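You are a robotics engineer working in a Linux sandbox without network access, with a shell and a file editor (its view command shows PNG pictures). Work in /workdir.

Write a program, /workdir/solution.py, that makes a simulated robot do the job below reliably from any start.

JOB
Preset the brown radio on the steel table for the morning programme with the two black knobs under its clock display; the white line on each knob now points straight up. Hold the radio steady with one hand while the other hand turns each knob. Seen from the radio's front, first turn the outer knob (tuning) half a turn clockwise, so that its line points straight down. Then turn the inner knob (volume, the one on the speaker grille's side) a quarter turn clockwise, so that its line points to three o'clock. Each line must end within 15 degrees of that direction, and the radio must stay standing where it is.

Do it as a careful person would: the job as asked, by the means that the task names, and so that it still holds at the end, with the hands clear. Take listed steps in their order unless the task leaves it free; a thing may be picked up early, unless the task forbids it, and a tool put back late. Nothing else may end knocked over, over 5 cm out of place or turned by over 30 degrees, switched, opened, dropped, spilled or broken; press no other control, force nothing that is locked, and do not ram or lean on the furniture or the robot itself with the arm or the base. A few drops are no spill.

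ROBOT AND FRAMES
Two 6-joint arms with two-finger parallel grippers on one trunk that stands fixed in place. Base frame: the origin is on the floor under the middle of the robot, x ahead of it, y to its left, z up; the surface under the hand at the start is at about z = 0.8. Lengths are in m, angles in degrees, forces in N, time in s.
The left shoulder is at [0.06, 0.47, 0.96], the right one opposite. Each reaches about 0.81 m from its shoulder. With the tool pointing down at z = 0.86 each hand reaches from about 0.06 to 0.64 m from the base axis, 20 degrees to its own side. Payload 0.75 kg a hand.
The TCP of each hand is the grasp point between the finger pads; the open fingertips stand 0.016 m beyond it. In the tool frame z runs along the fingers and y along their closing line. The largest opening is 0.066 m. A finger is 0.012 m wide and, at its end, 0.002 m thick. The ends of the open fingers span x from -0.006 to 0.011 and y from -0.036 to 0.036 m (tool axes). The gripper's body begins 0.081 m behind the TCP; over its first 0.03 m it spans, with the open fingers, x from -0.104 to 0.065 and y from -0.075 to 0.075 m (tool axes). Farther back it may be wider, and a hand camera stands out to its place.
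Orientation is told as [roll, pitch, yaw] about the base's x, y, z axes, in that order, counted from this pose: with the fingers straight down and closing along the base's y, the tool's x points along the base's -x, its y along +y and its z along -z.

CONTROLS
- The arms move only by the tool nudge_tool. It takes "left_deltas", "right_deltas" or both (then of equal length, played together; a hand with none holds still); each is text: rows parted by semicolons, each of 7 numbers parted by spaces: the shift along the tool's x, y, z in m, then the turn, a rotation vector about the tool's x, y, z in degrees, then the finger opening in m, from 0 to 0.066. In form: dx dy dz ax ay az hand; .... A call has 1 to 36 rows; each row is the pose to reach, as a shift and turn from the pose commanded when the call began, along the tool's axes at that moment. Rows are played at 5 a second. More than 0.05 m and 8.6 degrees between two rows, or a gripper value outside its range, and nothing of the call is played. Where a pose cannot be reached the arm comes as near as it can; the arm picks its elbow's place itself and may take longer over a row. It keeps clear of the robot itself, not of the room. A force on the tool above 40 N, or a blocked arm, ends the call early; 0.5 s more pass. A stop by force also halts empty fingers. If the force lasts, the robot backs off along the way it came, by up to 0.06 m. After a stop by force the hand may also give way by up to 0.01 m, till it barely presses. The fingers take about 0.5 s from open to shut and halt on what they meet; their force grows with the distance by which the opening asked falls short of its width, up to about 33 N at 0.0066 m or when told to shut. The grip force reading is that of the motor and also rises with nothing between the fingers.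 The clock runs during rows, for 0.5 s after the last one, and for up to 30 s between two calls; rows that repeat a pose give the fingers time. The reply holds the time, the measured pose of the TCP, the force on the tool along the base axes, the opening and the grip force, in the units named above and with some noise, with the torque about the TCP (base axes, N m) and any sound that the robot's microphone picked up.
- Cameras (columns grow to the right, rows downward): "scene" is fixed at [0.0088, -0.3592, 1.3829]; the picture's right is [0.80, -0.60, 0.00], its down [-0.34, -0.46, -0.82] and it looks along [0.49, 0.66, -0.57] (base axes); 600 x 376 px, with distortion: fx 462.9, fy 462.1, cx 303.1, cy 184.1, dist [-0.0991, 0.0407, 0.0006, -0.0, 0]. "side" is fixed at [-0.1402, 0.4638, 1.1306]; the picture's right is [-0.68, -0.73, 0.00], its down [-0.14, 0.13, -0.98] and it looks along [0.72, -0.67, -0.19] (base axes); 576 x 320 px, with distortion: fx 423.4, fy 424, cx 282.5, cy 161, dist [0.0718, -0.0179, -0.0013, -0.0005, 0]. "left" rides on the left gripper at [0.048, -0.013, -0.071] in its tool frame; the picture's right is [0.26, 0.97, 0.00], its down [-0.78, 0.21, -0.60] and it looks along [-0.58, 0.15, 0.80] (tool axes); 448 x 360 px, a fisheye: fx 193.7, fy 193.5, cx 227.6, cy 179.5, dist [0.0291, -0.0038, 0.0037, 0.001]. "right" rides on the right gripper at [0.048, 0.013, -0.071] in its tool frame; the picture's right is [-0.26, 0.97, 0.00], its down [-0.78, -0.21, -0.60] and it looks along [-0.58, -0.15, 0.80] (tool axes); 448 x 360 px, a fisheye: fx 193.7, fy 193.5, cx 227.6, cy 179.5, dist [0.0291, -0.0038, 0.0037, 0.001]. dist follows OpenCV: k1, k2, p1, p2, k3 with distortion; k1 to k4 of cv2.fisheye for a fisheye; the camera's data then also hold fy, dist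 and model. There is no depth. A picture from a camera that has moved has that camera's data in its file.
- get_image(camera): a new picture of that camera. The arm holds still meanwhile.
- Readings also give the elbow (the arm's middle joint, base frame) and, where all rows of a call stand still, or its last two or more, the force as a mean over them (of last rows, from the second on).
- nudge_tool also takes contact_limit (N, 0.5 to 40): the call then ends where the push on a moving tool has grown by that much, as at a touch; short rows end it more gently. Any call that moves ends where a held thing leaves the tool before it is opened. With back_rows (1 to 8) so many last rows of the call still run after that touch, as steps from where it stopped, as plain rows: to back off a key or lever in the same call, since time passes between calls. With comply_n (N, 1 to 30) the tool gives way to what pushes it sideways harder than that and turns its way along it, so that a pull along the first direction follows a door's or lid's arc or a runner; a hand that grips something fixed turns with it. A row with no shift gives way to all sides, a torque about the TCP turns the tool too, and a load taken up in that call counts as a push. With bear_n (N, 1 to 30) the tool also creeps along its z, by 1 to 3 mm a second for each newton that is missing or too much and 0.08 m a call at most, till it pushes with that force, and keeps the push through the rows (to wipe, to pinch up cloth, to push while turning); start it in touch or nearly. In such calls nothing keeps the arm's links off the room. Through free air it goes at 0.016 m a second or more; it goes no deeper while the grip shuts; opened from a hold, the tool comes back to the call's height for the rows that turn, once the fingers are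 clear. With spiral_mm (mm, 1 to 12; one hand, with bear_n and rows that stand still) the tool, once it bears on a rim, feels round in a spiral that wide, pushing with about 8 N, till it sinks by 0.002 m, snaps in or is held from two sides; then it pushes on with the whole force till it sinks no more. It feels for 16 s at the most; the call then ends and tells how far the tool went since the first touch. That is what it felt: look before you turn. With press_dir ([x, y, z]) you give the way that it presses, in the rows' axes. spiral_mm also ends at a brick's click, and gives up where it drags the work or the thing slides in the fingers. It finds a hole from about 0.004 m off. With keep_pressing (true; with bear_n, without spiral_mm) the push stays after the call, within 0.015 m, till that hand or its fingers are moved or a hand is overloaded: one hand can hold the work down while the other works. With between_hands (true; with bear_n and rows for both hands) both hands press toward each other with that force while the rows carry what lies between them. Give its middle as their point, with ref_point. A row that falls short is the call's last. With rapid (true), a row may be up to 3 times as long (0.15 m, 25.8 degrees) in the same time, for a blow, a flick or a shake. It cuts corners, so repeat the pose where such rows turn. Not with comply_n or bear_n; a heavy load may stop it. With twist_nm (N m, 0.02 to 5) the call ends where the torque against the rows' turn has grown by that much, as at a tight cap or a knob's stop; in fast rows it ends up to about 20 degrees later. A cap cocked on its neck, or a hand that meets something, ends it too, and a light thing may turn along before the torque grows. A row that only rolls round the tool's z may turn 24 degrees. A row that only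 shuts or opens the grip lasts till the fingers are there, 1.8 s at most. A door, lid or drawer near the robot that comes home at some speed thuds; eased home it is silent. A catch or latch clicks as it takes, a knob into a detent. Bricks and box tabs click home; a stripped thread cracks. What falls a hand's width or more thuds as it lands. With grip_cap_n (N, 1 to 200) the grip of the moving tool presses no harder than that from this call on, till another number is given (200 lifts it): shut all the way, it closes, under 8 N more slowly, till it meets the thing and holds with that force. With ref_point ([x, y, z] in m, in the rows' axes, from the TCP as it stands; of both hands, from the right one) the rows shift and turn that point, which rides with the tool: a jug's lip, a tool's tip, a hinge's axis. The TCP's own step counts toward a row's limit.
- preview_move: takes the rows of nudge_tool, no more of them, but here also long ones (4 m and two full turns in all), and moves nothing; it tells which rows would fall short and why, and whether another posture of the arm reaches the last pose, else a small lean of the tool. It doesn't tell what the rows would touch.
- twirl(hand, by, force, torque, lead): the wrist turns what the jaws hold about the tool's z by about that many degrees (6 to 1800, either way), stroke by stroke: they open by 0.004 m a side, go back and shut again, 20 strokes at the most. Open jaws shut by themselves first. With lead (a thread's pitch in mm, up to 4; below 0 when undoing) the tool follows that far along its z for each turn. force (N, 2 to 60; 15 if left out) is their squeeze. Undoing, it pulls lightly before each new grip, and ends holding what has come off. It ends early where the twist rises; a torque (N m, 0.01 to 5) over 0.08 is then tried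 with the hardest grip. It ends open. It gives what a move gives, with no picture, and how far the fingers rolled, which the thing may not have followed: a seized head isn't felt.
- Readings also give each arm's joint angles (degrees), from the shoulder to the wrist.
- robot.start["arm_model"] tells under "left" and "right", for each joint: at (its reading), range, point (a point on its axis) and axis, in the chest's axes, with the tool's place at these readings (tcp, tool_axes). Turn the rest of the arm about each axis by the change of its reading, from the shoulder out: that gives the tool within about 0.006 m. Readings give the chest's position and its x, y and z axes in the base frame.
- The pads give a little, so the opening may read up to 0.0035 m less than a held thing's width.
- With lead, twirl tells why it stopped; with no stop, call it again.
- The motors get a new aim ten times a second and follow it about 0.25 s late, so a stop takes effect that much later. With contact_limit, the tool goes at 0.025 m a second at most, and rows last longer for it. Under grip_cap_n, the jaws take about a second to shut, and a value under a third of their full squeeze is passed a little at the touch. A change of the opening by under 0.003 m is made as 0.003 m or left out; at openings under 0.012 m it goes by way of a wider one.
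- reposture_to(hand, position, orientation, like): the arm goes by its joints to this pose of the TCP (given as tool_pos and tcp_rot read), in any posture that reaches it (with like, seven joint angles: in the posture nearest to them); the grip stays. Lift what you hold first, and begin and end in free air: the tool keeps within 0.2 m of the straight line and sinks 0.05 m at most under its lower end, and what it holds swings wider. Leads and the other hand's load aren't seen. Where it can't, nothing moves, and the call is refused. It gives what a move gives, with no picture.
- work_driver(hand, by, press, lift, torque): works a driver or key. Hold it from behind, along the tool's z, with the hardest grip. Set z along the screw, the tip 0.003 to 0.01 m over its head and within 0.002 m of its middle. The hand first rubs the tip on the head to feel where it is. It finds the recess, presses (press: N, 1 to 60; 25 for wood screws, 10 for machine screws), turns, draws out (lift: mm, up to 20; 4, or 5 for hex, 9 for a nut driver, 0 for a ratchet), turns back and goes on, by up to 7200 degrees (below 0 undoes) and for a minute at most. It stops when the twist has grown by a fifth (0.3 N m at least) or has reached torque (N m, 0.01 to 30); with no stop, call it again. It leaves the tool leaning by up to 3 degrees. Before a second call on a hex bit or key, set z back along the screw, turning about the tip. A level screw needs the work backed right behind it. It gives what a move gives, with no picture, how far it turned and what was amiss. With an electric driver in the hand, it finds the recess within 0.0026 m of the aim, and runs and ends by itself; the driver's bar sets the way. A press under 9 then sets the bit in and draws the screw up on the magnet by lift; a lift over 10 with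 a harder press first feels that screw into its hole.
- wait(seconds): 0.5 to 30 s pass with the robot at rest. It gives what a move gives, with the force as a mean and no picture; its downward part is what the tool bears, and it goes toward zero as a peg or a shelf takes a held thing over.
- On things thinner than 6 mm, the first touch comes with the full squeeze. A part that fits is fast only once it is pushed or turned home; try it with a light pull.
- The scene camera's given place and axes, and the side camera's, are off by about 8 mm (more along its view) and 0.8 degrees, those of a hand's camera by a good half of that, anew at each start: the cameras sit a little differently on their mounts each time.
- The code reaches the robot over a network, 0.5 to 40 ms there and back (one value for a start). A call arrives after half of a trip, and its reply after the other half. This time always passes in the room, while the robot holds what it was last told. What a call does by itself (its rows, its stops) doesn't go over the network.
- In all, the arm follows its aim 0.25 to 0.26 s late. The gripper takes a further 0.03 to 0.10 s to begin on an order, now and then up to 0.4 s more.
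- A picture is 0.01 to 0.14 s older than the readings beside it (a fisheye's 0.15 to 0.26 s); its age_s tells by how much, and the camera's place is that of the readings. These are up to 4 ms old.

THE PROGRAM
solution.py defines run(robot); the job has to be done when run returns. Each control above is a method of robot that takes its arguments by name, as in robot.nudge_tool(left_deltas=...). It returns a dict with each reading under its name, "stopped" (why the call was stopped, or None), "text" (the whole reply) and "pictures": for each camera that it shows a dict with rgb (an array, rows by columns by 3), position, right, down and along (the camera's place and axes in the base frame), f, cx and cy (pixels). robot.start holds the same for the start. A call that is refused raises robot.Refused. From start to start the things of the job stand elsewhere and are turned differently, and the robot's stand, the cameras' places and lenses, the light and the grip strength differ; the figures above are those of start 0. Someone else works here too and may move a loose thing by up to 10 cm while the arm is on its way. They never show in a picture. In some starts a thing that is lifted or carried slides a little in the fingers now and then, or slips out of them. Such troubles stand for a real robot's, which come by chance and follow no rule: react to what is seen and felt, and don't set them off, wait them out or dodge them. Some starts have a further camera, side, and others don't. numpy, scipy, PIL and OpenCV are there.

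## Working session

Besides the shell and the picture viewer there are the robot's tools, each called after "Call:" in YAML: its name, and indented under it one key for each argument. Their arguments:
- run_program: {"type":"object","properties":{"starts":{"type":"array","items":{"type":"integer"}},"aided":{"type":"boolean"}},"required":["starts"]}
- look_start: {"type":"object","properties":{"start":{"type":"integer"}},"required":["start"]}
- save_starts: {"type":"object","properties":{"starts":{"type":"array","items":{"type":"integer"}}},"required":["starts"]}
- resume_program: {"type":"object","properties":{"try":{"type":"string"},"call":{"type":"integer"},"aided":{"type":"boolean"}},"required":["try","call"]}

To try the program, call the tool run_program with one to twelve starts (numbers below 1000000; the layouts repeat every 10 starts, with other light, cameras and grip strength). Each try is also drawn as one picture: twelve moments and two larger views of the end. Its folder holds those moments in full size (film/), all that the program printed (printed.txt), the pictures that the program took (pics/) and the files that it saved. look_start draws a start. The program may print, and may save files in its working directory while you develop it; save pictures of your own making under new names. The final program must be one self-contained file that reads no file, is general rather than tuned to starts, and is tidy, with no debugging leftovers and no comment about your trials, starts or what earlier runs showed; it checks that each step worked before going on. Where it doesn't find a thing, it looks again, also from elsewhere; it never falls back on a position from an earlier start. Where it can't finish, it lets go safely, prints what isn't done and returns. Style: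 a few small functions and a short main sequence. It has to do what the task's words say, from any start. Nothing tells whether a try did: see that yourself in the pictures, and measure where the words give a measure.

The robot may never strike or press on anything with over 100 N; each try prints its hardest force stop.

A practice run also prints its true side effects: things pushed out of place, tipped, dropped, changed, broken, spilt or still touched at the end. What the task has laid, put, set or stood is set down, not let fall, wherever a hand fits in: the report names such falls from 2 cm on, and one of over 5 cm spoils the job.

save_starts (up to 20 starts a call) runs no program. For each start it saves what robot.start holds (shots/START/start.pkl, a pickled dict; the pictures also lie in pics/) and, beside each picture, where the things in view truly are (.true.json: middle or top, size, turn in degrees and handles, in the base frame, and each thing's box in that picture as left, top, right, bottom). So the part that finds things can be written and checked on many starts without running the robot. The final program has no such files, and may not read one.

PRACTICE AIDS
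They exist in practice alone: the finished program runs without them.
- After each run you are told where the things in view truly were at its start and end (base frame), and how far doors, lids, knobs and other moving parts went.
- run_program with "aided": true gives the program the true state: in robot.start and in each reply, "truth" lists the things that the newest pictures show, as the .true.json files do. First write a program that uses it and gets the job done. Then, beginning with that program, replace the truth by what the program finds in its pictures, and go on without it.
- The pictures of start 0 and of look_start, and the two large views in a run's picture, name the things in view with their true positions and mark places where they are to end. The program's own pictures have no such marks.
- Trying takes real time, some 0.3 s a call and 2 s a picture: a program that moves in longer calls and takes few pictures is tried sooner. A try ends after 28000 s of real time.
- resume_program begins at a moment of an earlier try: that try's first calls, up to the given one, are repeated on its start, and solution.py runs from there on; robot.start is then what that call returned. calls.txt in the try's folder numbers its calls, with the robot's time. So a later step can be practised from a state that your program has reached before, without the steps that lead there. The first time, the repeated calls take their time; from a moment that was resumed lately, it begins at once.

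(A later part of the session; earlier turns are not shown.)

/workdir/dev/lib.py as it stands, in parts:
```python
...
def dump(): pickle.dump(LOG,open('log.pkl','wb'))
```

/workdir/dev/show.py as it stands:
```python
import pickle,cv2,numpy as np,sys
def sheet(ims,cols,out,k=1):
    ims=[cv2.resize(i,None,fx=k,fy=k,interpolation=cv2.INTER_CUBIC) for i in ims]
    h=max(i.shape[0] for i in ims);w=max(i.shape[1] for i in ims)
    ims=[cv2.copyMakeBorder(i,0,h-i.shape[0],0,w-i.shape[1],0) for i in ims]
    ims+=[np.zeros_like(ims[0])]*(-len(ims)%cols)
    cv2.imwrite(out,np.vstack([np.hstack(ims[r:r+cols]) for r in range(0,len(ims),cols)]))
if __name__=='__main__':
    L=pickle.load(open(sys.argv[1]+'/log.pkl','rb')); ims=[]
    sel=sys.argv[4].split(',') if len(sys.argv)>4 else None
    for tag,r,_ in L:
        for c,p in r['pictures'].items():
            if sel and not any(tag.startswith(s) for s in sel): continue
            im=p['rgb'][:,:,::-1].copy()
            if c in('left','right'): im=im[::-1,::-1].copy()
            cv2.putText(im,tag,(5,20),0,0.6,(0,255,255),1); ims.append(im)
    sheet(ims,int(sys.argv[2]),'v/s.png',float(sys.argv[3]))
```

View /workdir/v/a.png

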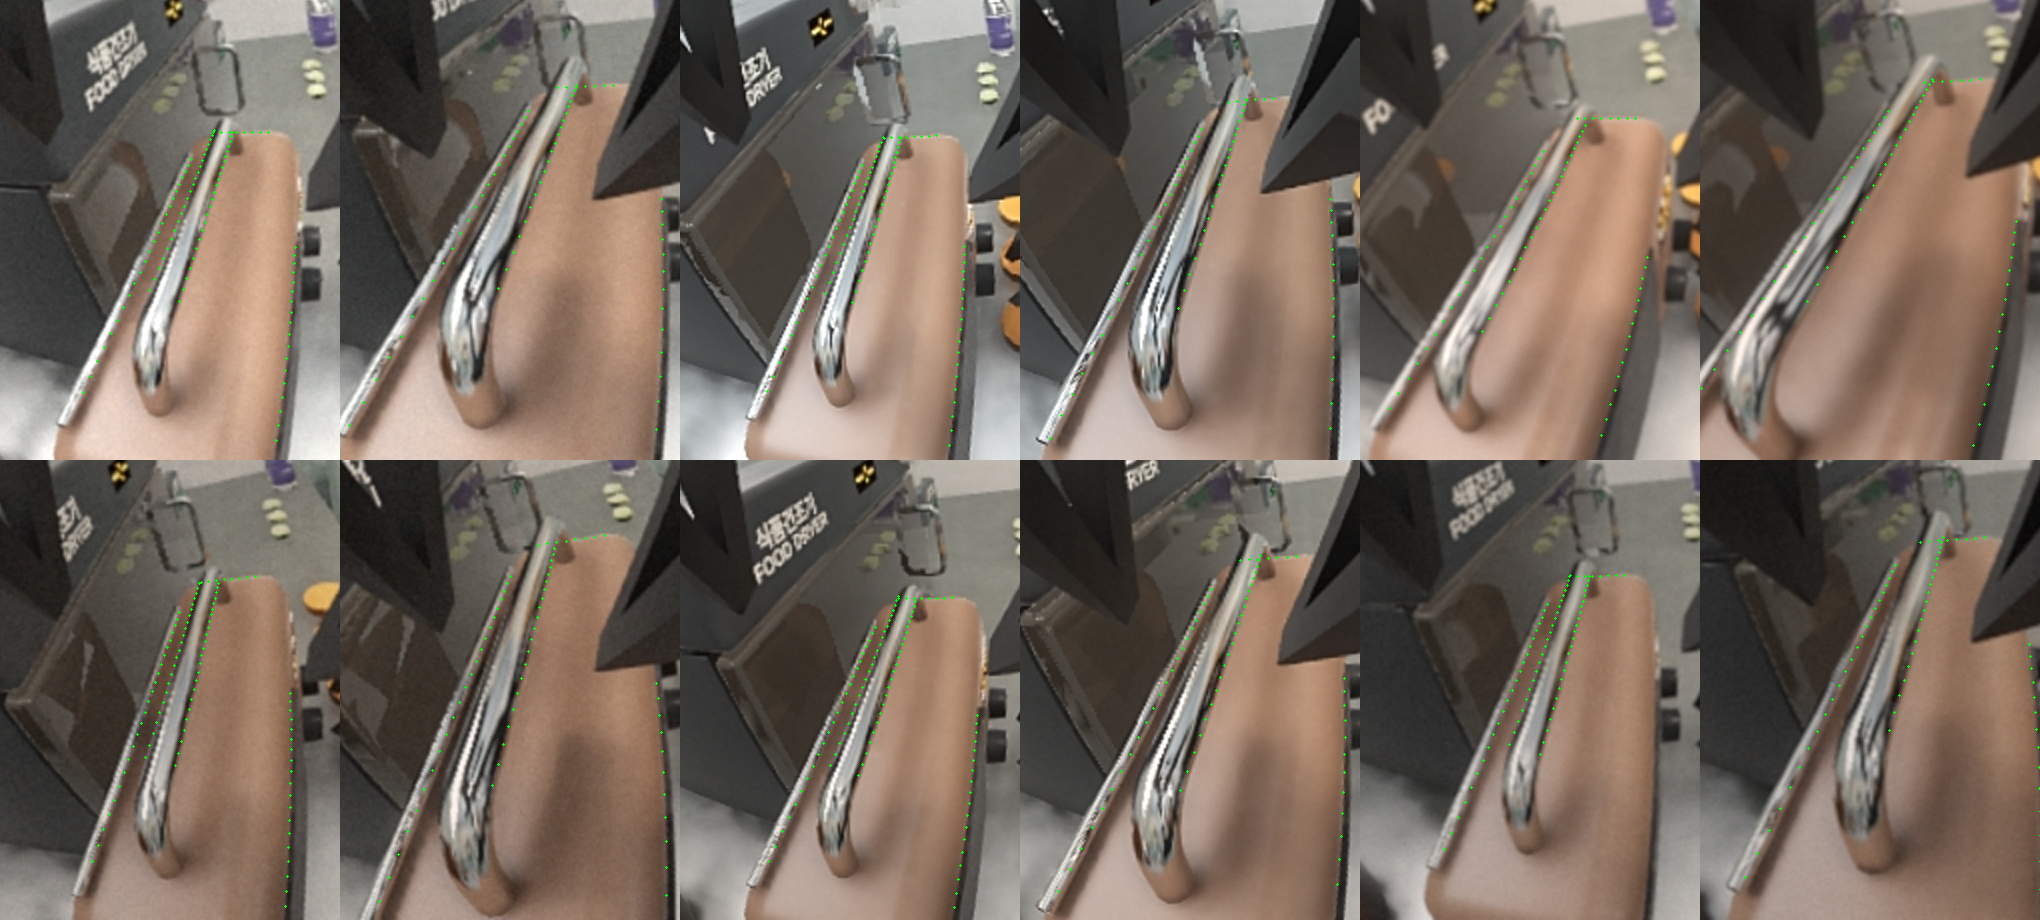

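```bash
cd /workdir && cat > solution.py <<'E'
import pickle, numpy as np
from scipy.spatial.transform import Rotation as Ro
DOWN=np.diag([-1.,1,-1]); X,Y,Z=np.eye(3); inv=np.linalg.inv
def rot(ax,d): return Ro.from_rotvec(np.array(ax,float)*np.radians(d)).as_matrix()
def T(R=np.eye(3),p=(0,0,0)):
    M=np.eye(4); M[:3,:3]=R; M[:3,3]=p; return M
LOG=[]
class Arm:
    def __init__(s,robot,name):
        s.robot=robot; s.name=name; r=robot.start
        s.C=T(Ro.from_euler('xyz',r[name+'_tcp_rot'],degrees=True).as_matrix()@DOWN,r[name+'_tool_pos'])
    def move(s,G,tag):
        D=inv(s.C)@G; v=Ro.from_matrix(D[:3,:3]).as_rotvec(degrees=True); p=D[:3,3]
        n=int(max(1,np.ceil(np.linalg.norm(p)/.02),np.ceil(np.linalg.norm(v)/5)))
        rows=[' '.join('%.6f'%a for a in [*(p*i/n),*(v*i/n),.066]) for i in [*range(1,n+1),n]]
        r=s.robot.nudge_tool(**{s.name+'_deltas':';'.join(rows)}); s.C=G
        LOG.append((s.name,tag,G,{k:v for k,v in r.items() if k!='pictures'}))
def run(robot):
    L,R=Arm(robot,'left'),Arm(robot,'right')
    L.move(T(DOWN,[.3,.25,1.12]),'go')
    B=rot(Y,-53)@DOWN; k=np.array([.30,-.03,.93])
    R.move(T(B,k+[-.03,0,.05]),'go'); R.move(T(B,k),'go')
    for ph in [-10,-15,-12,-9,-6,-3,0,5,10,15,20,25,22,19,16,10,0,-15,25,-15]:
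        R.move(T(rot(X,ph)@B,k),'ph%d'%ph)
    for ax in (X,Y,Z):
        for d in (2,4,8,14,20,18,16,12,6,0): R.move(T(B,k+ax*d*.001),'d%d'%d)
    R.move(T(B,k),'wait'); R.move(T(B,k),'wait')
    R.move(T(B,k+[-.03,-.1,0]),'go')
    B=rot(Y,-20)@rot(X,-25)@rot(Z,-90)@DOWN; k=np.array([.42,.12,1.10])
    L.move(T(B,k),'go')
    for ax in (X,Y,Z):
        for d in (4,8,14,25,21,17,11,0): L.move(T(B,k+ax*d*.001),'d%d'%d)
    pickle.dump((robot.start['arm_model'],{k:v for k,v in robot.start.items() if k!='pictures'},LOG),open('dyn.pkl','wb'))
E
```

```text
(no output)
```

Call:
run_program:
  starts: [3,13]
  aided: true

```text
start 3: the program ran to its end; ended at 90 s after 81 calls; force stops 0; side effects: none; picture: runs/004_start3/film.png
truly, at the start (base frame, m): kitchen radio middle [0.569, 0.035, 0.896], turned -91.0 degrees; kitchen radio tuning knob middle [0.515, -0.063, 0.856], turned to 0.0 degrees (shut 0.0, open 270.0); kitchen radio volume knob middle [0.516, -0.016, 0.856], turned to 0.0 degrees (shut 0.0, open 270.0); fresh persimmon slice middle [0.435, -0.1, 0.806], turned 90.0 degrees; fresh persimmon slice middle [0.435, -0.175, 0.806], turned 90.0 degrees; fresh persimmon slice middle [0.435, 0.05, 0.806], turned 90.0 degrees; fresh persimmon slice middle [0.435, -0.025, 0.806], turned 90.0 degrees; dried jujube middle [0.475, 0.3, 0.809], turned -140.0 degrees; dehydrator dial middle [0.605, -0.22, 1.038], turned to -0.0 degrees (shut 0.0, open 100.0); dehydrator door middle [0.624, -0.082, 0.9], turned to 0.0 degrees (shut 0.0, open 100.0); dried jujube middle [0.479, 0.347, 0.808], turned -155.0 degrees; radish end middle [0.465, -0.4, 0.81], turned 90.0 degrees; dried jujube middle [0.475, 0.4, 0.809], turned 180.0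 degrees; tea brewer start key middle [0.625, 0.302, 0.827], slid to -0.0 (shut 0.0, open 0.003); kitchen tongs middle [0.4, 0.465, 0.815], turned 94.0 degrees
truly, at the end (base frame, m): kitchen radio middle [0.569, 0.035, 0.896], turned -91.0 degrees; kitchen radio tuning knob middle [0.515, -0.063, 0.856], turned to 0.0 degrees (shut 0.0, open 270.0); kitchen radio volume knob middle [0.516, -0.016, 0.856], turned to 0.0 degrees (shut 0.0, open 270.0); fresh persimmon slice middle [0.435, -0.1, 0.806], turned 90.0 degrees; fresh persimmon slice middle [0.435, -0.175, 0.806], turned 90.0 degrees; fresh persimmon slice middle [0.435, -0.025, 0.806], turned 90.0 degrees; fresh persimmon slice middle [0.435, 0.05, 0.806], turned 90.0 degrees; dehydrator door middle [0.624, -0.082, 0.9], turned to 0.0 degrees (shut 0.0, open 100.0); dried jujube middle [0.475, 0.3, 0.809], turned -140.0 degrees; radish end middle [0.465, -0.4, 0.81], turned 90.0 degrees; dehydrator dial middle [0.605, -0.22, 1.038], turned to -0.0 degrees (shut 0.0, open 100.0); dried jujube middle [0.479, 0.347, 0.808], turned -155.0 degrees; tea brewer start key middle [0.625, 0.302, 0.827], slid to -0.0 (shut 0.0, open 0.003); brewing jug lid middle [0.745, 0.33, 1.005], turned 90.0 degrees; dried jujube middle [0.475, 0.4, 0.809], turned 180.0 degrees; radish end middle [0.465, -0.47, 0.81], turned 130.0 degrees
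truly, parts that move: kitchen radio tuning knob turns from 0 (shut) to 270 (open) degrees: 0 at the start, 0 to 0 on the way, 0 at the end; kitchen radio volume knob turns from 0 (shut) to 270 (open) degrees: 0 at the start, 0 to 0 on the way, 0 at the end; dehydrator dial turns from 0 (shut) to 100 (open) degrees: -0 at the start, -0 to -0 on the way, -0 at the end; dehydrator door turns from 0 (shut) to 100 (open) degrees: 0 at the start, 0 to 0 on the way, 0 at the end; tea brewer start key slides from 0 (shut) to 3 (open) mm: -0 at the start, -0 to -0 on the way, -0 at the end

start 13: the program ran to its end; ended at 88 s after 81 calls; force stops 0; side effects: none; picture: runs/004_start13/film.png
truly, at the start (base frame, m): kitchen radio middle [0.569, 0.035, 0.896], turned -91.0 degrees; kitchen radio tuning knob middle [0.515, -0.063, 0.856], turned to 0.0 degrees (shut 0.0, open 270.0); kitchen radio volume knob middle [0.516, -0.016, 0.856], turned to 0.0 degrees (shut 0.0, open 270.0); fresh persimmon slice middle [0.435, -0.1, 0.806], turned 90.0 degrees; fresh persimmon slice middle [0.435, -0.175, 0.806], turned 90.0 degrees; fresh persimmon slice middle [0.435, -0.025, 0.806], turned 90.0 degrees; fresh persimmon slice middle [0.435, 0.05, 0.806], turned 90.0 degrees; dehydrator dial middle [0.605, -0.22, 1.038], turned to -0.0 degrees (shut 0.0, open 100.0); dried jujube middle [0.475, 0.3, 0.809], turned -140.0 degrees; dehydrator door middle [0.624, -0.082, 0.9], turned to 0.0 degrees (shut 0.0, open 100.0); dried jujube middle [0.479, 0.347, 0.808], turned -155.0 degrees; radish end middle [0.465, -0.4, 0.81], turned 90.0 degrees; dried jujube middle [0.475, 0.4, 0.809], turned 180.0 degrees; tea brewer start key middle [0.625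, 0.302, 0.827], slid to -0.0 (shut 0.0, open 0.003); kitchen tongs middle [0.4, 0.465, 0.815], turned 94.0 degrees; radish end middle [0.465, -0.47, 0.81], turned 130.0 degrees
truly, at the end (base frame, m): kitchen radio middle [0.569, 0.035, 0.896], turned -91.0 degrees; kitchen radio tuning knob middle [0.515, -0.063, 0.856], turned to 0.0 degrees (shut 0.0, open 270.0); kitchen radio volume knob middle [0.516, -0.016, 0.856], turned to 0.0 degrees (shut 0.0, open 270.0); fresh persimmon slice middle [0.435, -0.1, 0.806], turned 90.0 degrees; fresh persimmon slice middle [0.435, -0.175, 0.806], turned 90.0 degrees; fresh persimmon slice middle [0.435, -0.025, 0.806], turned 90.0 degrees; fresh persimmon slice middle [0.435, 0.05, 0.806], turned 90.0 degrees; dried jujube middle [0.475, 0.3, 0.809], turned -140.0 degrees; dehydrator door middle [0.624, -0.082, 0.9], turned to 0.0 degrees (shut 0.0, open 100.0); radish end middle [0.465, -0.4, 0.81], turned 90.0 degrees; dehydrator dial middle [0.605, -0.22, 1.038], turned to -0.0 degrees (shut 0.0, open 100.0); dried jujube middle [0.479, 0.347, 0.808], turned -155.0 degrees; tea brewer start key middle [0.625, 0.302, 0.827], slid to -0.0 (shut 0.0, open 0.003); brewing jug lid middle [0.745, 0.33, 1.005], turned 90.0 degrees; dried jujube middle [0.475, 0.4, 0.809], turned 180.0 degrees; radish end middle [0.465, -0.47, 0.81], turned 130.0 degrees
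truly, parts that move: kitchen radio tuning knob turns from 0 (shut) to 270 (open) degrees: 0 at the start, 0 to 0 on the way, 0 at the end; kitchen radio volume knob turns from 0 (shut) to 270 (open) degrees: 0 at the start, 0 to 0 on the way, 0 at the end; dehydrator dial turns from 0 (shut) to 100 (open) degrees: -0 at the start, -0 to -0 on the way, -0 at the end; dehydrator door turns from 0 (shut) to 100 (open) degrees: 0 at the start, 0 to 0 on the way, 0 at the end; tea brewer start key slides from 0 (shut) to 3 (open) mm: -0 at the start, -0 to -0 on the way, -0 at the end
```

```bash
cd /workdir; ls; ls dev runs; cat dev/kin.py; cat dev/lib.py; cat dev/vis.py
```

```text
dev
pics
runs
shots
solution.py
start0
v
dev:
ba.py
fitfinger.py
fitradio.py
kin.py
lib.py
mounts.pkl
radio.py
radio2.py
show.py
vis.py

runs:
002_start0
002_start3
003_start20
003_start21
003_start22
003_start24
003_start27
003_start29
004_start13
004_start3
import pickle,numpy as np
from scipy.spatial.transform import Rotation as Ro
from scipy.optimize import least_squares
S=pickle.load(open('/workdir/shots/0/start.pkl','rb'))
def fk(hand,q,pts=False):
    m=S['arm_model'][hand]; R=np.eye(3); t=np.zeros(3); P=[]
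    for a,p,ax,qq in zip(m['at'],m['point'],m['axis'],q):
        p=np.array(p);ax=np.array(ax)
        P.append(R@p+t+[0,0,.96])
        if not ax.any(): continue
        r=Ro.from_rotvec(ax/np.linalg.norm(ax)*np.radians(qq-a)).as_matrix()
        t=t+R@(p-r@p); R=R@r
    o=(R@np.array(m['tcp'])+t+[0,0,.96], R@np.array(m['tool_axes']).T)
    return (o+(P,)) if pts else o
def ik(hand,p,R,q0=None):
    m=S['arm_model'][hand]
    q0=np.array(m['at'] if q0 is None else q0,float)
    def f(q):
        a,b=fk(hand,q)
        return np.r_[(a-p)*1000,Ro.from_matrix(b@R.T).as_rotvec()*300,q[2]]
    r=least_squares(f,q0)
    return r.x,np.abs(r.fun).max()
def rot(ax,d): return Ro.from_rotvec(np.array(ax,float)*np.radians(d)).as_matrix()
R0=np.diag([-1.,1,-1])
if __name__=='__main__':
    np.set_printoptions(precision=2,suppress=True)
    for k in [(0.4,-0.03),(0.515,-0.016),(0.473,-0.118),(0.447,0.074),(0.492,0.054),(0.55,0.15)]:
        for ph in (-40,-20,0,20,40):
            R=rot([1,0,0],ph)@rot([0,1,0],-55)@R0
            q,e=ik('right',np.array([k[0],k[1],.856]),R,[60,20,0,70,50,60,0])
            print(k,ph,q,round(e,2),fk('right',q,True)[2][5])
    for k in [(0.455,0.116),(0.569,0.085),(0.532,0.03),(0.494,0.18)]:
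        R=rot([0,1,0],-20)@rot([1,0,0],-25)@rot([0,0,1],-90)@R0
        q,e=ik('left',np.array([k[0],k[1],.984]),R,[40,10,0,70,0,60,-50])
        print(k,q,round(e,2),R[:,2],fk('left',q,True)[2][5])
import pickle, numpy as np, cv2
from scipy.spatial.transform import Rotation as Ro
np.set_printoptions(precision=4,suppress=True,linewidth=200)
DOWN=np.diag([-1.,1,-1])
def rot(ax,d): return Ro.from_rotvec(np.array(ax,float)*np.radians(d)).as_matrix()
X,Y,Z=np.eye(3)
LOG=[]
class Arm:
    def __init__(s,robot,name):
        s.robot=robot; s.name=name; s.gap=robot.start[name+'_finger_gap']; s.r=robot.start
    def pose(s):
        r=s.r
        return np.array(r[s.name+'_tool_pos']), Ro.from_euler('xyz',r[s.name+'_tcp_rot'],degrees=True).as_matrix()@DOWN
    def play(s,poses,**kw):
        p0,R0=s.pose(); rows=[]
        for p,R,g in poses:
            rows.append(' '.join('%.5f'%v for v in [*(R0.T@(p-p0)),*np.degrees(Ro.from_matrix(R0.T@R).as_rotvec()),g]))
        s.r=s.robot.nudge_tool(**{s.name+'_deltas':';'.join(rows)},**kw)
        s.gap=poses[-1][2]
        return s.r
    def move(s,p,R=None,gap=None,step=0.03,hold=1,**kw):
        p0,R0=s.pose(); R=R0 if R is None else R; gap=s.gap if gap is None else gap
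        v=Ro.from_matrix(R0.T@R).as_rotvec()
        n=int(max(1,np.ceil(np.linalg.norm(p-p0)/step),np.ceil(np.degrees(np.linalg.norm(v))/7)))
        poses=[(p0+(p-p0)*i/n,R0@Ro.from_rotvec(v*i/n).as_matrix(),gap) for i in range(1,n+1)]
        r=s.play(poses+poses[-1:]*hold,**kw)
        p1,R1=s.pose()
        print(s.name,'t',r['time'],'err mm',(p1-p)*1000,'deg',np.degrees(Ro.from_matrix(R1@R.T).as_rotvec()).round(1),'q',r[s.name+'_joint angles'],'F',r[s.name+'_contact_force'],'gap',r[s.name+'_finger_gap'],r['stopped'],list(r['pictures']))
        return r
    def look(s,tag='',cam=None):
        r=s.robot.get_image(camera=cam or s.name)
        LOG.append((tag,r,s.r)); return r
def truth(r,name):
    t=r['truth']
    if isinstance(t,dict): t=t.get('things',t)
    for x in t:
        if x['name']==name: return x
def dump(): pickle.dump(LOG,open('log.pkl','wb'))
import pickle,glob,numpy as np,cv2
from scipy.spatial.transform import Rotation as Ro
from scipy.optimize import least_squares
from scipy.ndimage import map_coordinates, gaussian_filter
from lib import *
from show import sheet
def project(pic,P):
    P=np.asarray(P); r=np.hypot(P[...,0],P[...,1])+1e-12
    if pic['model']=='fisheye':
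        t=np.arctan2(r,P[...,2]); k=pic['dist']
        d=t*(1+k[0]*t**2+k[1]*t**4+k[2]*t**6+k[3]*t**8)/r
        return np.stack([pic['f']*d*P[...,0]+pic['cx'],pic['fy']*d*P[...,1]+pic['cy']],-1)
    K=np.array([[pic['f'],0,pic['cx']],[0,pic['fy'],pic['cy']],[0,0,1]])
    return cv2.projectPoints(P.reshape(-1,3),np.zeros(3),np.zeros(3),K,np.array(pic['dist']))[0].reshape(P.shape[:-1]+(2,))
def rays(pic,uv):
    uv=np.asarray(uv,float); x=(uv[...,0]-pic['cx'])/pic['f']; y=(uv[...,1]-pic['cy'])/pic['fy']
    d=np.hypot(x,y)+1e-12; t=d.copy(); k=pic['dist']
    for _ in range(8): t=d/(1+k[0]*t**2+k[1]*t**4+k[2]*t**6+k[3]*t**8)
    return np.stack([np.sin(t)*x/d,np.sin(t)*y/d,np.cos(t)],-1)
def T(R=np.eye(3),p=(0,0,0)):
    M=np.eye(4); M[:3,:3]=R; M[:3,3]=p; return M
inv=np.linalg.inv
def ap(M,P): return np.asarray(P)@M[:3,:3].T+M[:3,3]
def se3(v): return T(Ro.from_rotvec(v[3:6]).as_matrix(),v[:3])
def campose(pic): return T(Ro.from_matrix(np.column_stack([pic['right'],pic['down'],pic['along']])).as_matrix(),pic['position'])
def toolpose(r,h): return T(Ro.from_euler('xyz',r[h+'_tcp_rot'],degrees=True).as_matrix()@DOWN,r[h+'_tool_pos'])
def load(pat):
    out=[]
    for d in sorted(glob.glob('/workdir/runs/'+pat)):
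        for tag,r,st in pickle.load(open(d+'/log.pkl','rb')):
            for c,p in r['pictures'].items():
                out.append(dict(run=d.split('/')[-1],tag=tag,cam=c,pic=p,st=st or r,r=r))
    return out
def draw(pic,uv,k=3,box=None,cols=None,flip=True):
    im=cv2.resize(np.ascontiguousarray(pic['rgb'][:,:,::-1]),None,fx=k,fy=k,interpolation=cv2.INTER_CUBIC)
    for i,p in enumerate(uv):
        if np.all(np.abs(p)<2000): cv2.circle(im,tuple(int(v) for v in np.round((p+.5)*k-.5)),1,(0,255,0) if cols is None else cols[i],-1)
    if flip: im=im[::-1,::-1]
    if box: im=im[box[1]*k:box[3]*k,box[0]*k:box[2]*k]
    return np.ascontiguousarray(im)
def steps(img,uv,n,w):
    s=np.arange(-w-1,w+1.01,0.5); t=np.stack([-n[:,1],n[:,0]],1)
    prof=0
    for o in (-1,0,1):
        q=uv[:,None]+s[None,:,None]*n[:,None]+o*t[:,None]
        prof=prof+map_coordinates(img,[q[...,1],q[...,0]],order=1,mode='nearest')/3
    g=prof[:,4:]-prof[:,:-4]; s=s[2:-2]
    i=np.argmax((g*np.exp(-0.5*(s/w)**2))[:,1:-1],1)+1; r=np.arange(len(i))
    a,b,c=g[r,i-1],g[r,i],g[r,i+1]
    off=s[i]+0.5*np.clip(0.5*(a-c)/np.minimum(a-2*b+c,-1e-6),-1,1)
    return uv+off[:,None]*n,b
```

```bash
cd /workdir; cat dev/radio2.py; cat dev/fitfinger.py; cat dev/show.py; cat solution.py
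```

```text
from vis import *
from radio import FINGER,KY,KZ,unit,redness,hidden,seg,inview,radio_true
PAR=dict(dy0=-.1088,dy1=-.0423,dz0=.099,dz1=.1305,dx=-.044,gy0=-.0191,gy1=.112,gz0=.028,gz1=.1367,gx=-.044,kr=.013,kr2=.0135,kx=-.0587,kx2=-.0463,br=.0106,bz0=.0138,bz1=.1502,by=.1278,bx=.0414,hr=.0055,ax=.028,az=.161,ar=.003)
def flank(c,t,r,side,eye):
    w=eye-c; w=w-np.outer(w@t,t); L=np.linalg.norm(w,axis=1)[:,None]; w=w/L
    s=np.cross(t,w); s=s*np.sign(s@side)[:,None]
    return w*r/L+s*np.sqrt(np.maximum(1-(r/L)**2,0))
def edges(m,eye):
    P=[];Tn=[];N=[];V=[];K=[]
    def add(p,t,n,v,k):
        for L,a in ((P,p),(Tn,t),(N,n)): L.append(np.broadcast_to(a,p.shape))
        V.append(np.broadcast_to(v,len(p))); K.append(np.full(len(p),k))
    facing=lambda p:-unit(eye-p)[:,0]
    for k,pre in enumerate('dg'):
        x,y0,y1,z0,z1=[m[pre+s] for s in('x','y0','y1','z0','z1')]; e=.003
        for y,n in((y0,-Y),(y1,Y)): p=seg([x,y,z0+e],[x,y,z1-e],(8,20)[k]); add(p,Z,n,facing(p)>.25,k)
        for z,n in((z0,-Z),(z1,Z)): p=seg([x,y0+e,z],[x,y1-e,z],(16,20)[k]); add(p,Y,n,facing(p)>(0 if k and z==z1 else .25),k)
    a=np.radians(np.arange(0,360,10)); n=np.c_[0*a,np.cos(a),np.sin(a)]
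    for y in KY:
        p=np.array([m['kx'],y,KZ])+m['kr']*n; side=np.sum(unit(n-X*.04)*unit(eye-p),1); f=facing(p)>.6
        add(p,np.cross(X,n),n,f&(side<0.0),2)
        add(np.array([m['kx2'],y,KZ])+m['kr2']*n,np.cross(X,n),n,f&(side>0.0),4)
    r=m['br']; mid=np.array([0,0,(m['bz0']+m['bz1'])/2]); half=np.array([m['bx'],m['by'],(m['bz1']-m['bz0'])/2])-r
    for i in range(3):
        u,v,t=np.eye(3)[[(i+1)%3,(i+2)%3,i]]
        for su in(1,-1):
            for sv in(1,-1):
                if i==1 and sv==1: continue
                c=mid+half*(su*u+sv*v); c=seg(c-.8*half*t,c+.8*half*t,(8,24,14)[i]); n=flank(c,t,r,su*u+sv*v,eye)
                ok=(n@u*su>0)&(n@v*sv>0)&((c[:,2]>.13)|(facing(c)>.25))
                add(c+r*n,t,-n,ok,3)
    for k,x,z,r,y0,y1,sides in((5,0,.184,m['hr'],-.065,.065,(X,-X)),(6,m['ax'],m['az'],m['ar'],-.07,.10,(-X,))):
        for s in sides:
            c=seg([x,y0,z],[x,y1,z],24); n=flank(c,Y,r,s,eye); p=c+r*n; d=unit(p-eye); hit=p+d*((.153-p[:,2])/d[:,2])[:,None]
            add(p,Y,n,(eye[2]>.22)&(hit[:,0]>-.035)&(hit[:,0]<(.022 if k==5 else .04))&(abs(hit[:,1])<.12),k)
    return [np.concatenate(a) for a in (P,Tn,N,V,K)]
def edgeproj(m,pic,M):
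    P,Tn,N,V,K=edges(m,inv(M)[:3,3]); C=ap(M,P)
    uv=project(pic,C); t=unit(project(pic,ap(M,P+Tn*1e-4))-uv); n=np.c_[-t[:,1],t[:,0]]
    n*=np.sign(np.sum(n*(project(pic,ap(M,P+N*1e-4))-uv),1))[:,None]
    return uv,n,V,K,C
def brown(pic,mount,gap):
    f=cv2.GaussianBlur(pic['rgb'].astype(np.float32),(0,0),1.2)+4; r,g,b=f[...,0],f[...,1],f[...,2]
    B=np.clip((r-(g+b)/2)/(r+10)/.25,0,1)*(g/b<1.6)*np.clip((r-35)/20,0,1)
    uv=np.dstack(np.meshgrid(np.arange(B.shape[1]),np.arange(B.shape[0])))
    return np.where(inview(pic,uv)&~hidden(mount,gap,rays(pic,uv),0.01),B,np.nan).astype(np.float32)
def shift_search(m,pic,B,M,reach):
    uv,n,V,K,C=edgeproj(m,pic,M); V=V&inview(pic,uv); uv,n=uv[V],n[V]
    if V.sum()<30: return 0,M
    pad=reach+5; Bp=np.pad(B,pad,constant_values=np.nan); W=np.lib.stride_tricks.sliding_window_view(Bp,(2*reach+1,)*2)
    a,b=[np.round(uv+s*n).astype(int)+5 for s in(3,-3)]
    S=np.nansum(W[a[:,1],a[:,0],::2,::2]-W[b[:,1],b[:,0],::2,::2],0); i,j=np.unravel_index(S.argmax(),S.shape)
    c=uv.mean(0); r0,r1=rays(pic,[c,c+2*np.array([j,i])-reach]); d=np.median(np.linalg.norm(C[V],axis=1))
    return S[i,j],T(p=(r1-r0)*d)@M
PIV=T(p=[-.03,-.04,.11])
def observe(m,pic,M,mount,gap,w,img):
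    uv,n,V,K,C=edgeproj(m,pic,M); ok=V&inview(pic,uv)&~hidden(mount,gap,C)
    q,b=steps(img,uv,n,w)
    return q,n,ok&(b>4),np.where(K==3,.4,np.where(K>1,.6,1))*np.clip(b/12,0,1),ok
def refine(m,pic,M,mount,gap,prior,sig,ws=(8,5,3,2,2)):
    img=redness(pic)
    for w in ws:
        q,n,ok,wt,vis=observe(m,pic,M,mount,gap,w,img)
        P=edges(m,inv(M)[:3,3])[0][ok]
        def f(x):
            M1=M@PIV@se3(x)@inv(PIV)
            e=np.sum((project(pic,ap(M1,P))-q[ok])*n[ok],1)*wt[ok]
            return np.r_[e/(1+(e/(w*.4))**2)**.35/(w*.3),x[:3]/.02,Ro.from_matrix(prior[:3,:3].T@M1[:3,:3]).as_rotvec()/np.radians(sig)]
        x=least_squares(f,np.zeros(6),x_scale=.001,method='lm').x; M=M@PIV@se3(x)@inv(PIV)
    e=np.sum((project(pic,ap(M,P))-q[ok])*n[ok],1)
    return M,(np.abs(e)<1.2).sum(),vis.sum()
def ov(m,d,box=(0,40,330,330)):
    uv,n,V,K,C=edgeproj(m,d['pic'],d['M']); ok=V&inview(d['pic'],uv)&~hidden(d['mount'],d['gap'],C)
    return draw(d['pic'],uv[ok],2,box)
import sys; sys.path.insert(0,'dev')
from vis import *
D=[d for d in load('003*') if d['tag'].startswith('sky')]
keys=sorted({(d['run'],d['cam']) for d in D})
NOM={h:np.mean([inv(toolpose(d['st'],h))@campose(d['pic']) for d in D if d['cam']==h],0) for h in('left','right')}
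NOM['right'][0,3]=0.048
def outline(m,g):
    A=np.array([m[0],m[8],.016]);B=np.array([m[1],0,.016+m[7]]);A2=np.array([m[2],m[3],-.04]);C=np.array([m[4],m[5],-.015])
    P=[];Tn=[]
    for s in (1,-1):
        for a,b,n in((A2,A,14),(A,B,5),(B,C,12)):
            for f in np.linspace(.2,.8,n) if n==5 else np.linspace(.05,.93,n):
                p=a+(b-a)*f; P.append(p*[1,s,1]+[0,s*g/2,0]); Tn.append((b-a)*[1,s,1]*s)
    return np.array(P),np.array(Tn)
m=np.array([-.003,.007,-.02,0,.018,.010,0,0,0]); x=np.r_[m,np.zeros(6*len(keys))]
def proj(x,d):
    i=keys.index((d['run'],d['cam'])); M=inv(NOM[d['cam']]@se3(x[9+6*i:15+6*i]))
    P,Tn=outline(x[:9],d['st'][d['cam']+'_finger_gap'])
    uv=project(d['pic'],ap(M,P)); t=project(d['pic'],ap(M,P+Tn*1e-3))-uv; t/=np.linalg.norm(t,axis=1)[:,None]
    return uv,np.stack([-t[:,1],t[:,0]],1)*SG
SG=float(sys.argv[1])
for w in (22,14,8,4,3,2,2,2,2):
    obs=[]
    for d in D:
        uv,n=proj(x,d); img=gaussian_filter(d['pic']['rgb'].mean(2),0.6); img=img if w<3 else np.maximum(img,0.68*np.percentile(img,90))
        q,b=steps(img,uv,n,w); obs.append((q,n,b>10))
    def f(x):
        r=[np.sum((proj(x,d)[0]-q)*n,1)*ok/0.4 for d,(q,n,ok) in zip(D,obs)]; r=[e/(1+(e/2)**2)**.25 for e in r]
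        return np.r_[np.concatenate(r),(x[9:].reshape(-1,6)/[.003,.003,.003,.007,.007,.007]).ravel(),x[6],x[3]/(1e-5 if w>3 else .01),x[7]/.0005,x[8]/.0005]
    r=least_squares(f,x,x_scale=.001,max_nfev=40); x=r.x
    print(w,np.median(np.abs(r.fun))*.4,np.percentile(np.abs(r.fun),90)*.4,x[:9]*1000)
print(np.c_[x[9:].reshape(-1,6)[:,:3]*1000,np.degrees(x[9:].reshape(-1,6)[:,3:])].round(2))
sheet([draw(d['pic'],proj(x,d)[0],2,(70,40,380,260)) for d in D[4:10]],3,'v/a.png')
pickle.dump(({k:NOM[k[1]]@se3(x[9+6*i:15+6*i]) for i,k in enumerate(keys)}),open('dev/mounts.pkl','wb'))
import pickle,cv2,numpy as np,sys
def sheet(ims,cols,out,k=1):
    ims=[cv2.resize(i,None,fx=k,fy=k,interpolation=cv2.INTER_CUBIC) for i in ims]
    h=max(i.shape[0] for i in ims);w=max(i.shape[1] for i in ims)
    ims=[cv2.copyMakeBorder(i,0,h-i.shape[0],0,w-i.shape[1],0) for i in ims]
    ims+=[np.zeros_like(ims[0])]*(-len(ims)%cols)
    cv2.imwrite(out,np.vstack([np.hstack(ims[r:r+cols]) for r in range(0,len(ims),cols)]))
if __name__=='__main__':
    L=pickle.load(open(sys.argv[1]+'/log.pkl','rb')); ims=[]
    sel=sys.argv[4].split(',') if len(sys.argv)>4 else None
    for tag,r,_ in L:
        for c,p in r['pictures'].items():
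            if sel and not any(tag.startswith(s) for s in sel): continue
            im=p['rgb'][:,:,::-1].copy()
            if c in('left','right'): im=im[::-1,::-1].copy()
            cv2.putText(im,tag,(5,20),0,0.6,(0,255,255),1); ims.append(im)
    sheet(ims,int(sys.argv[2]),'v/s.png',float(sys.argv[3]))
import pickle, numpy as np
from scipy.spatial.transform import Rotation as Ro
DOWN=np.diag([-1.,1,-1]); X,Y,Z=np.eye(3); inv=np.linalg.inv
def rot(ax,d): return Ro.from_rotvec(np.array(ax,float)*np.radians(d)).as_matrix()
def T(R=np.eye(3),p=(0,0,0)):
    M=np.eye(4); M[:3,:3]=R; M[:3,3]=p; return M
LOG=[]
class Arm:
    def __init__(s,robot,name):
        s.robot=robot; s.name=name; r=robot.start
        s.C=T(Ro.from_euler('xyz',r[name+'_tcp_rot'],degrees=True).as_matrix()@DOWN,r[name+'_tool_pos'])
    def move(s,G,tag):
        D=inv(s.C)@G; v=Ro.from_matrix(D[:3,:3]).as_rotvec(degrees=True); p=D[:3,3]
        n=int(max(1,np.ceil(np.linalg.norm(p)/.02),np.ceil(np.linalg.norm(v)/5)))
        rows=[' '.join('%.6f'%a for a in [*(p*i/n),*(v*i/n),.066]) for i in [*range(1,n+1),n]]
        r=s.robot.nudge_tool(**{s.name+'_deltas':';'.join(rows)}); s.C=G
        LOG.append((s.name,tag,G,{k:v for k,v in r.items() if k!='pictures'}))
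def run(robot):
    L,R=Arm(robot,'left'),Arm(robot,'right')
    L.move(T(DOWN,[.3,.25,1.12]),'go')
    B=rot(Y,-53)@DOWN; k=np.array([.30,-.03,.93])
    R.move(T(B,k+[-.03,0,.05]),'go'); R.move(T(B,k),'go')
    for ph in [-10,-15,-12,-9,-6,-3,0,5,10,15,20,25,22,19,16,10,0,-15,25,-15]:
        R.move(T(rot(X,ph)@B,k),'ph%d'%ph)
    for ax in (X,Y,Z):
        for d in (2,4,8,14,20,18,16,12,6,0): R.move(T(B,k+ax*d*.001),'d%d'%d)
    R.move(T(B,k),'wait'); R.move(T(B,k),'wait')
    R.move(T(B,k+[-.03,-.1,0]),'go')
    B=rot(Y,-20)@rot(X,-25)@rot(Z,-90)@DOWN; k=np.array([.42,.12,1.10])
    L.move(T(B,k),'go')
    for ax in (X,Y,Z):
        for d in (4,8,14,25,21,17,11,0): L.move(T(B,k+ax*d*.001),'d%d'%d)
    pickle.dump((robot.start['arm_model'],{k:v for k,v in robot.start.items() if k!='pictures'},LOG),open('dyn.pkl','wb'))
```

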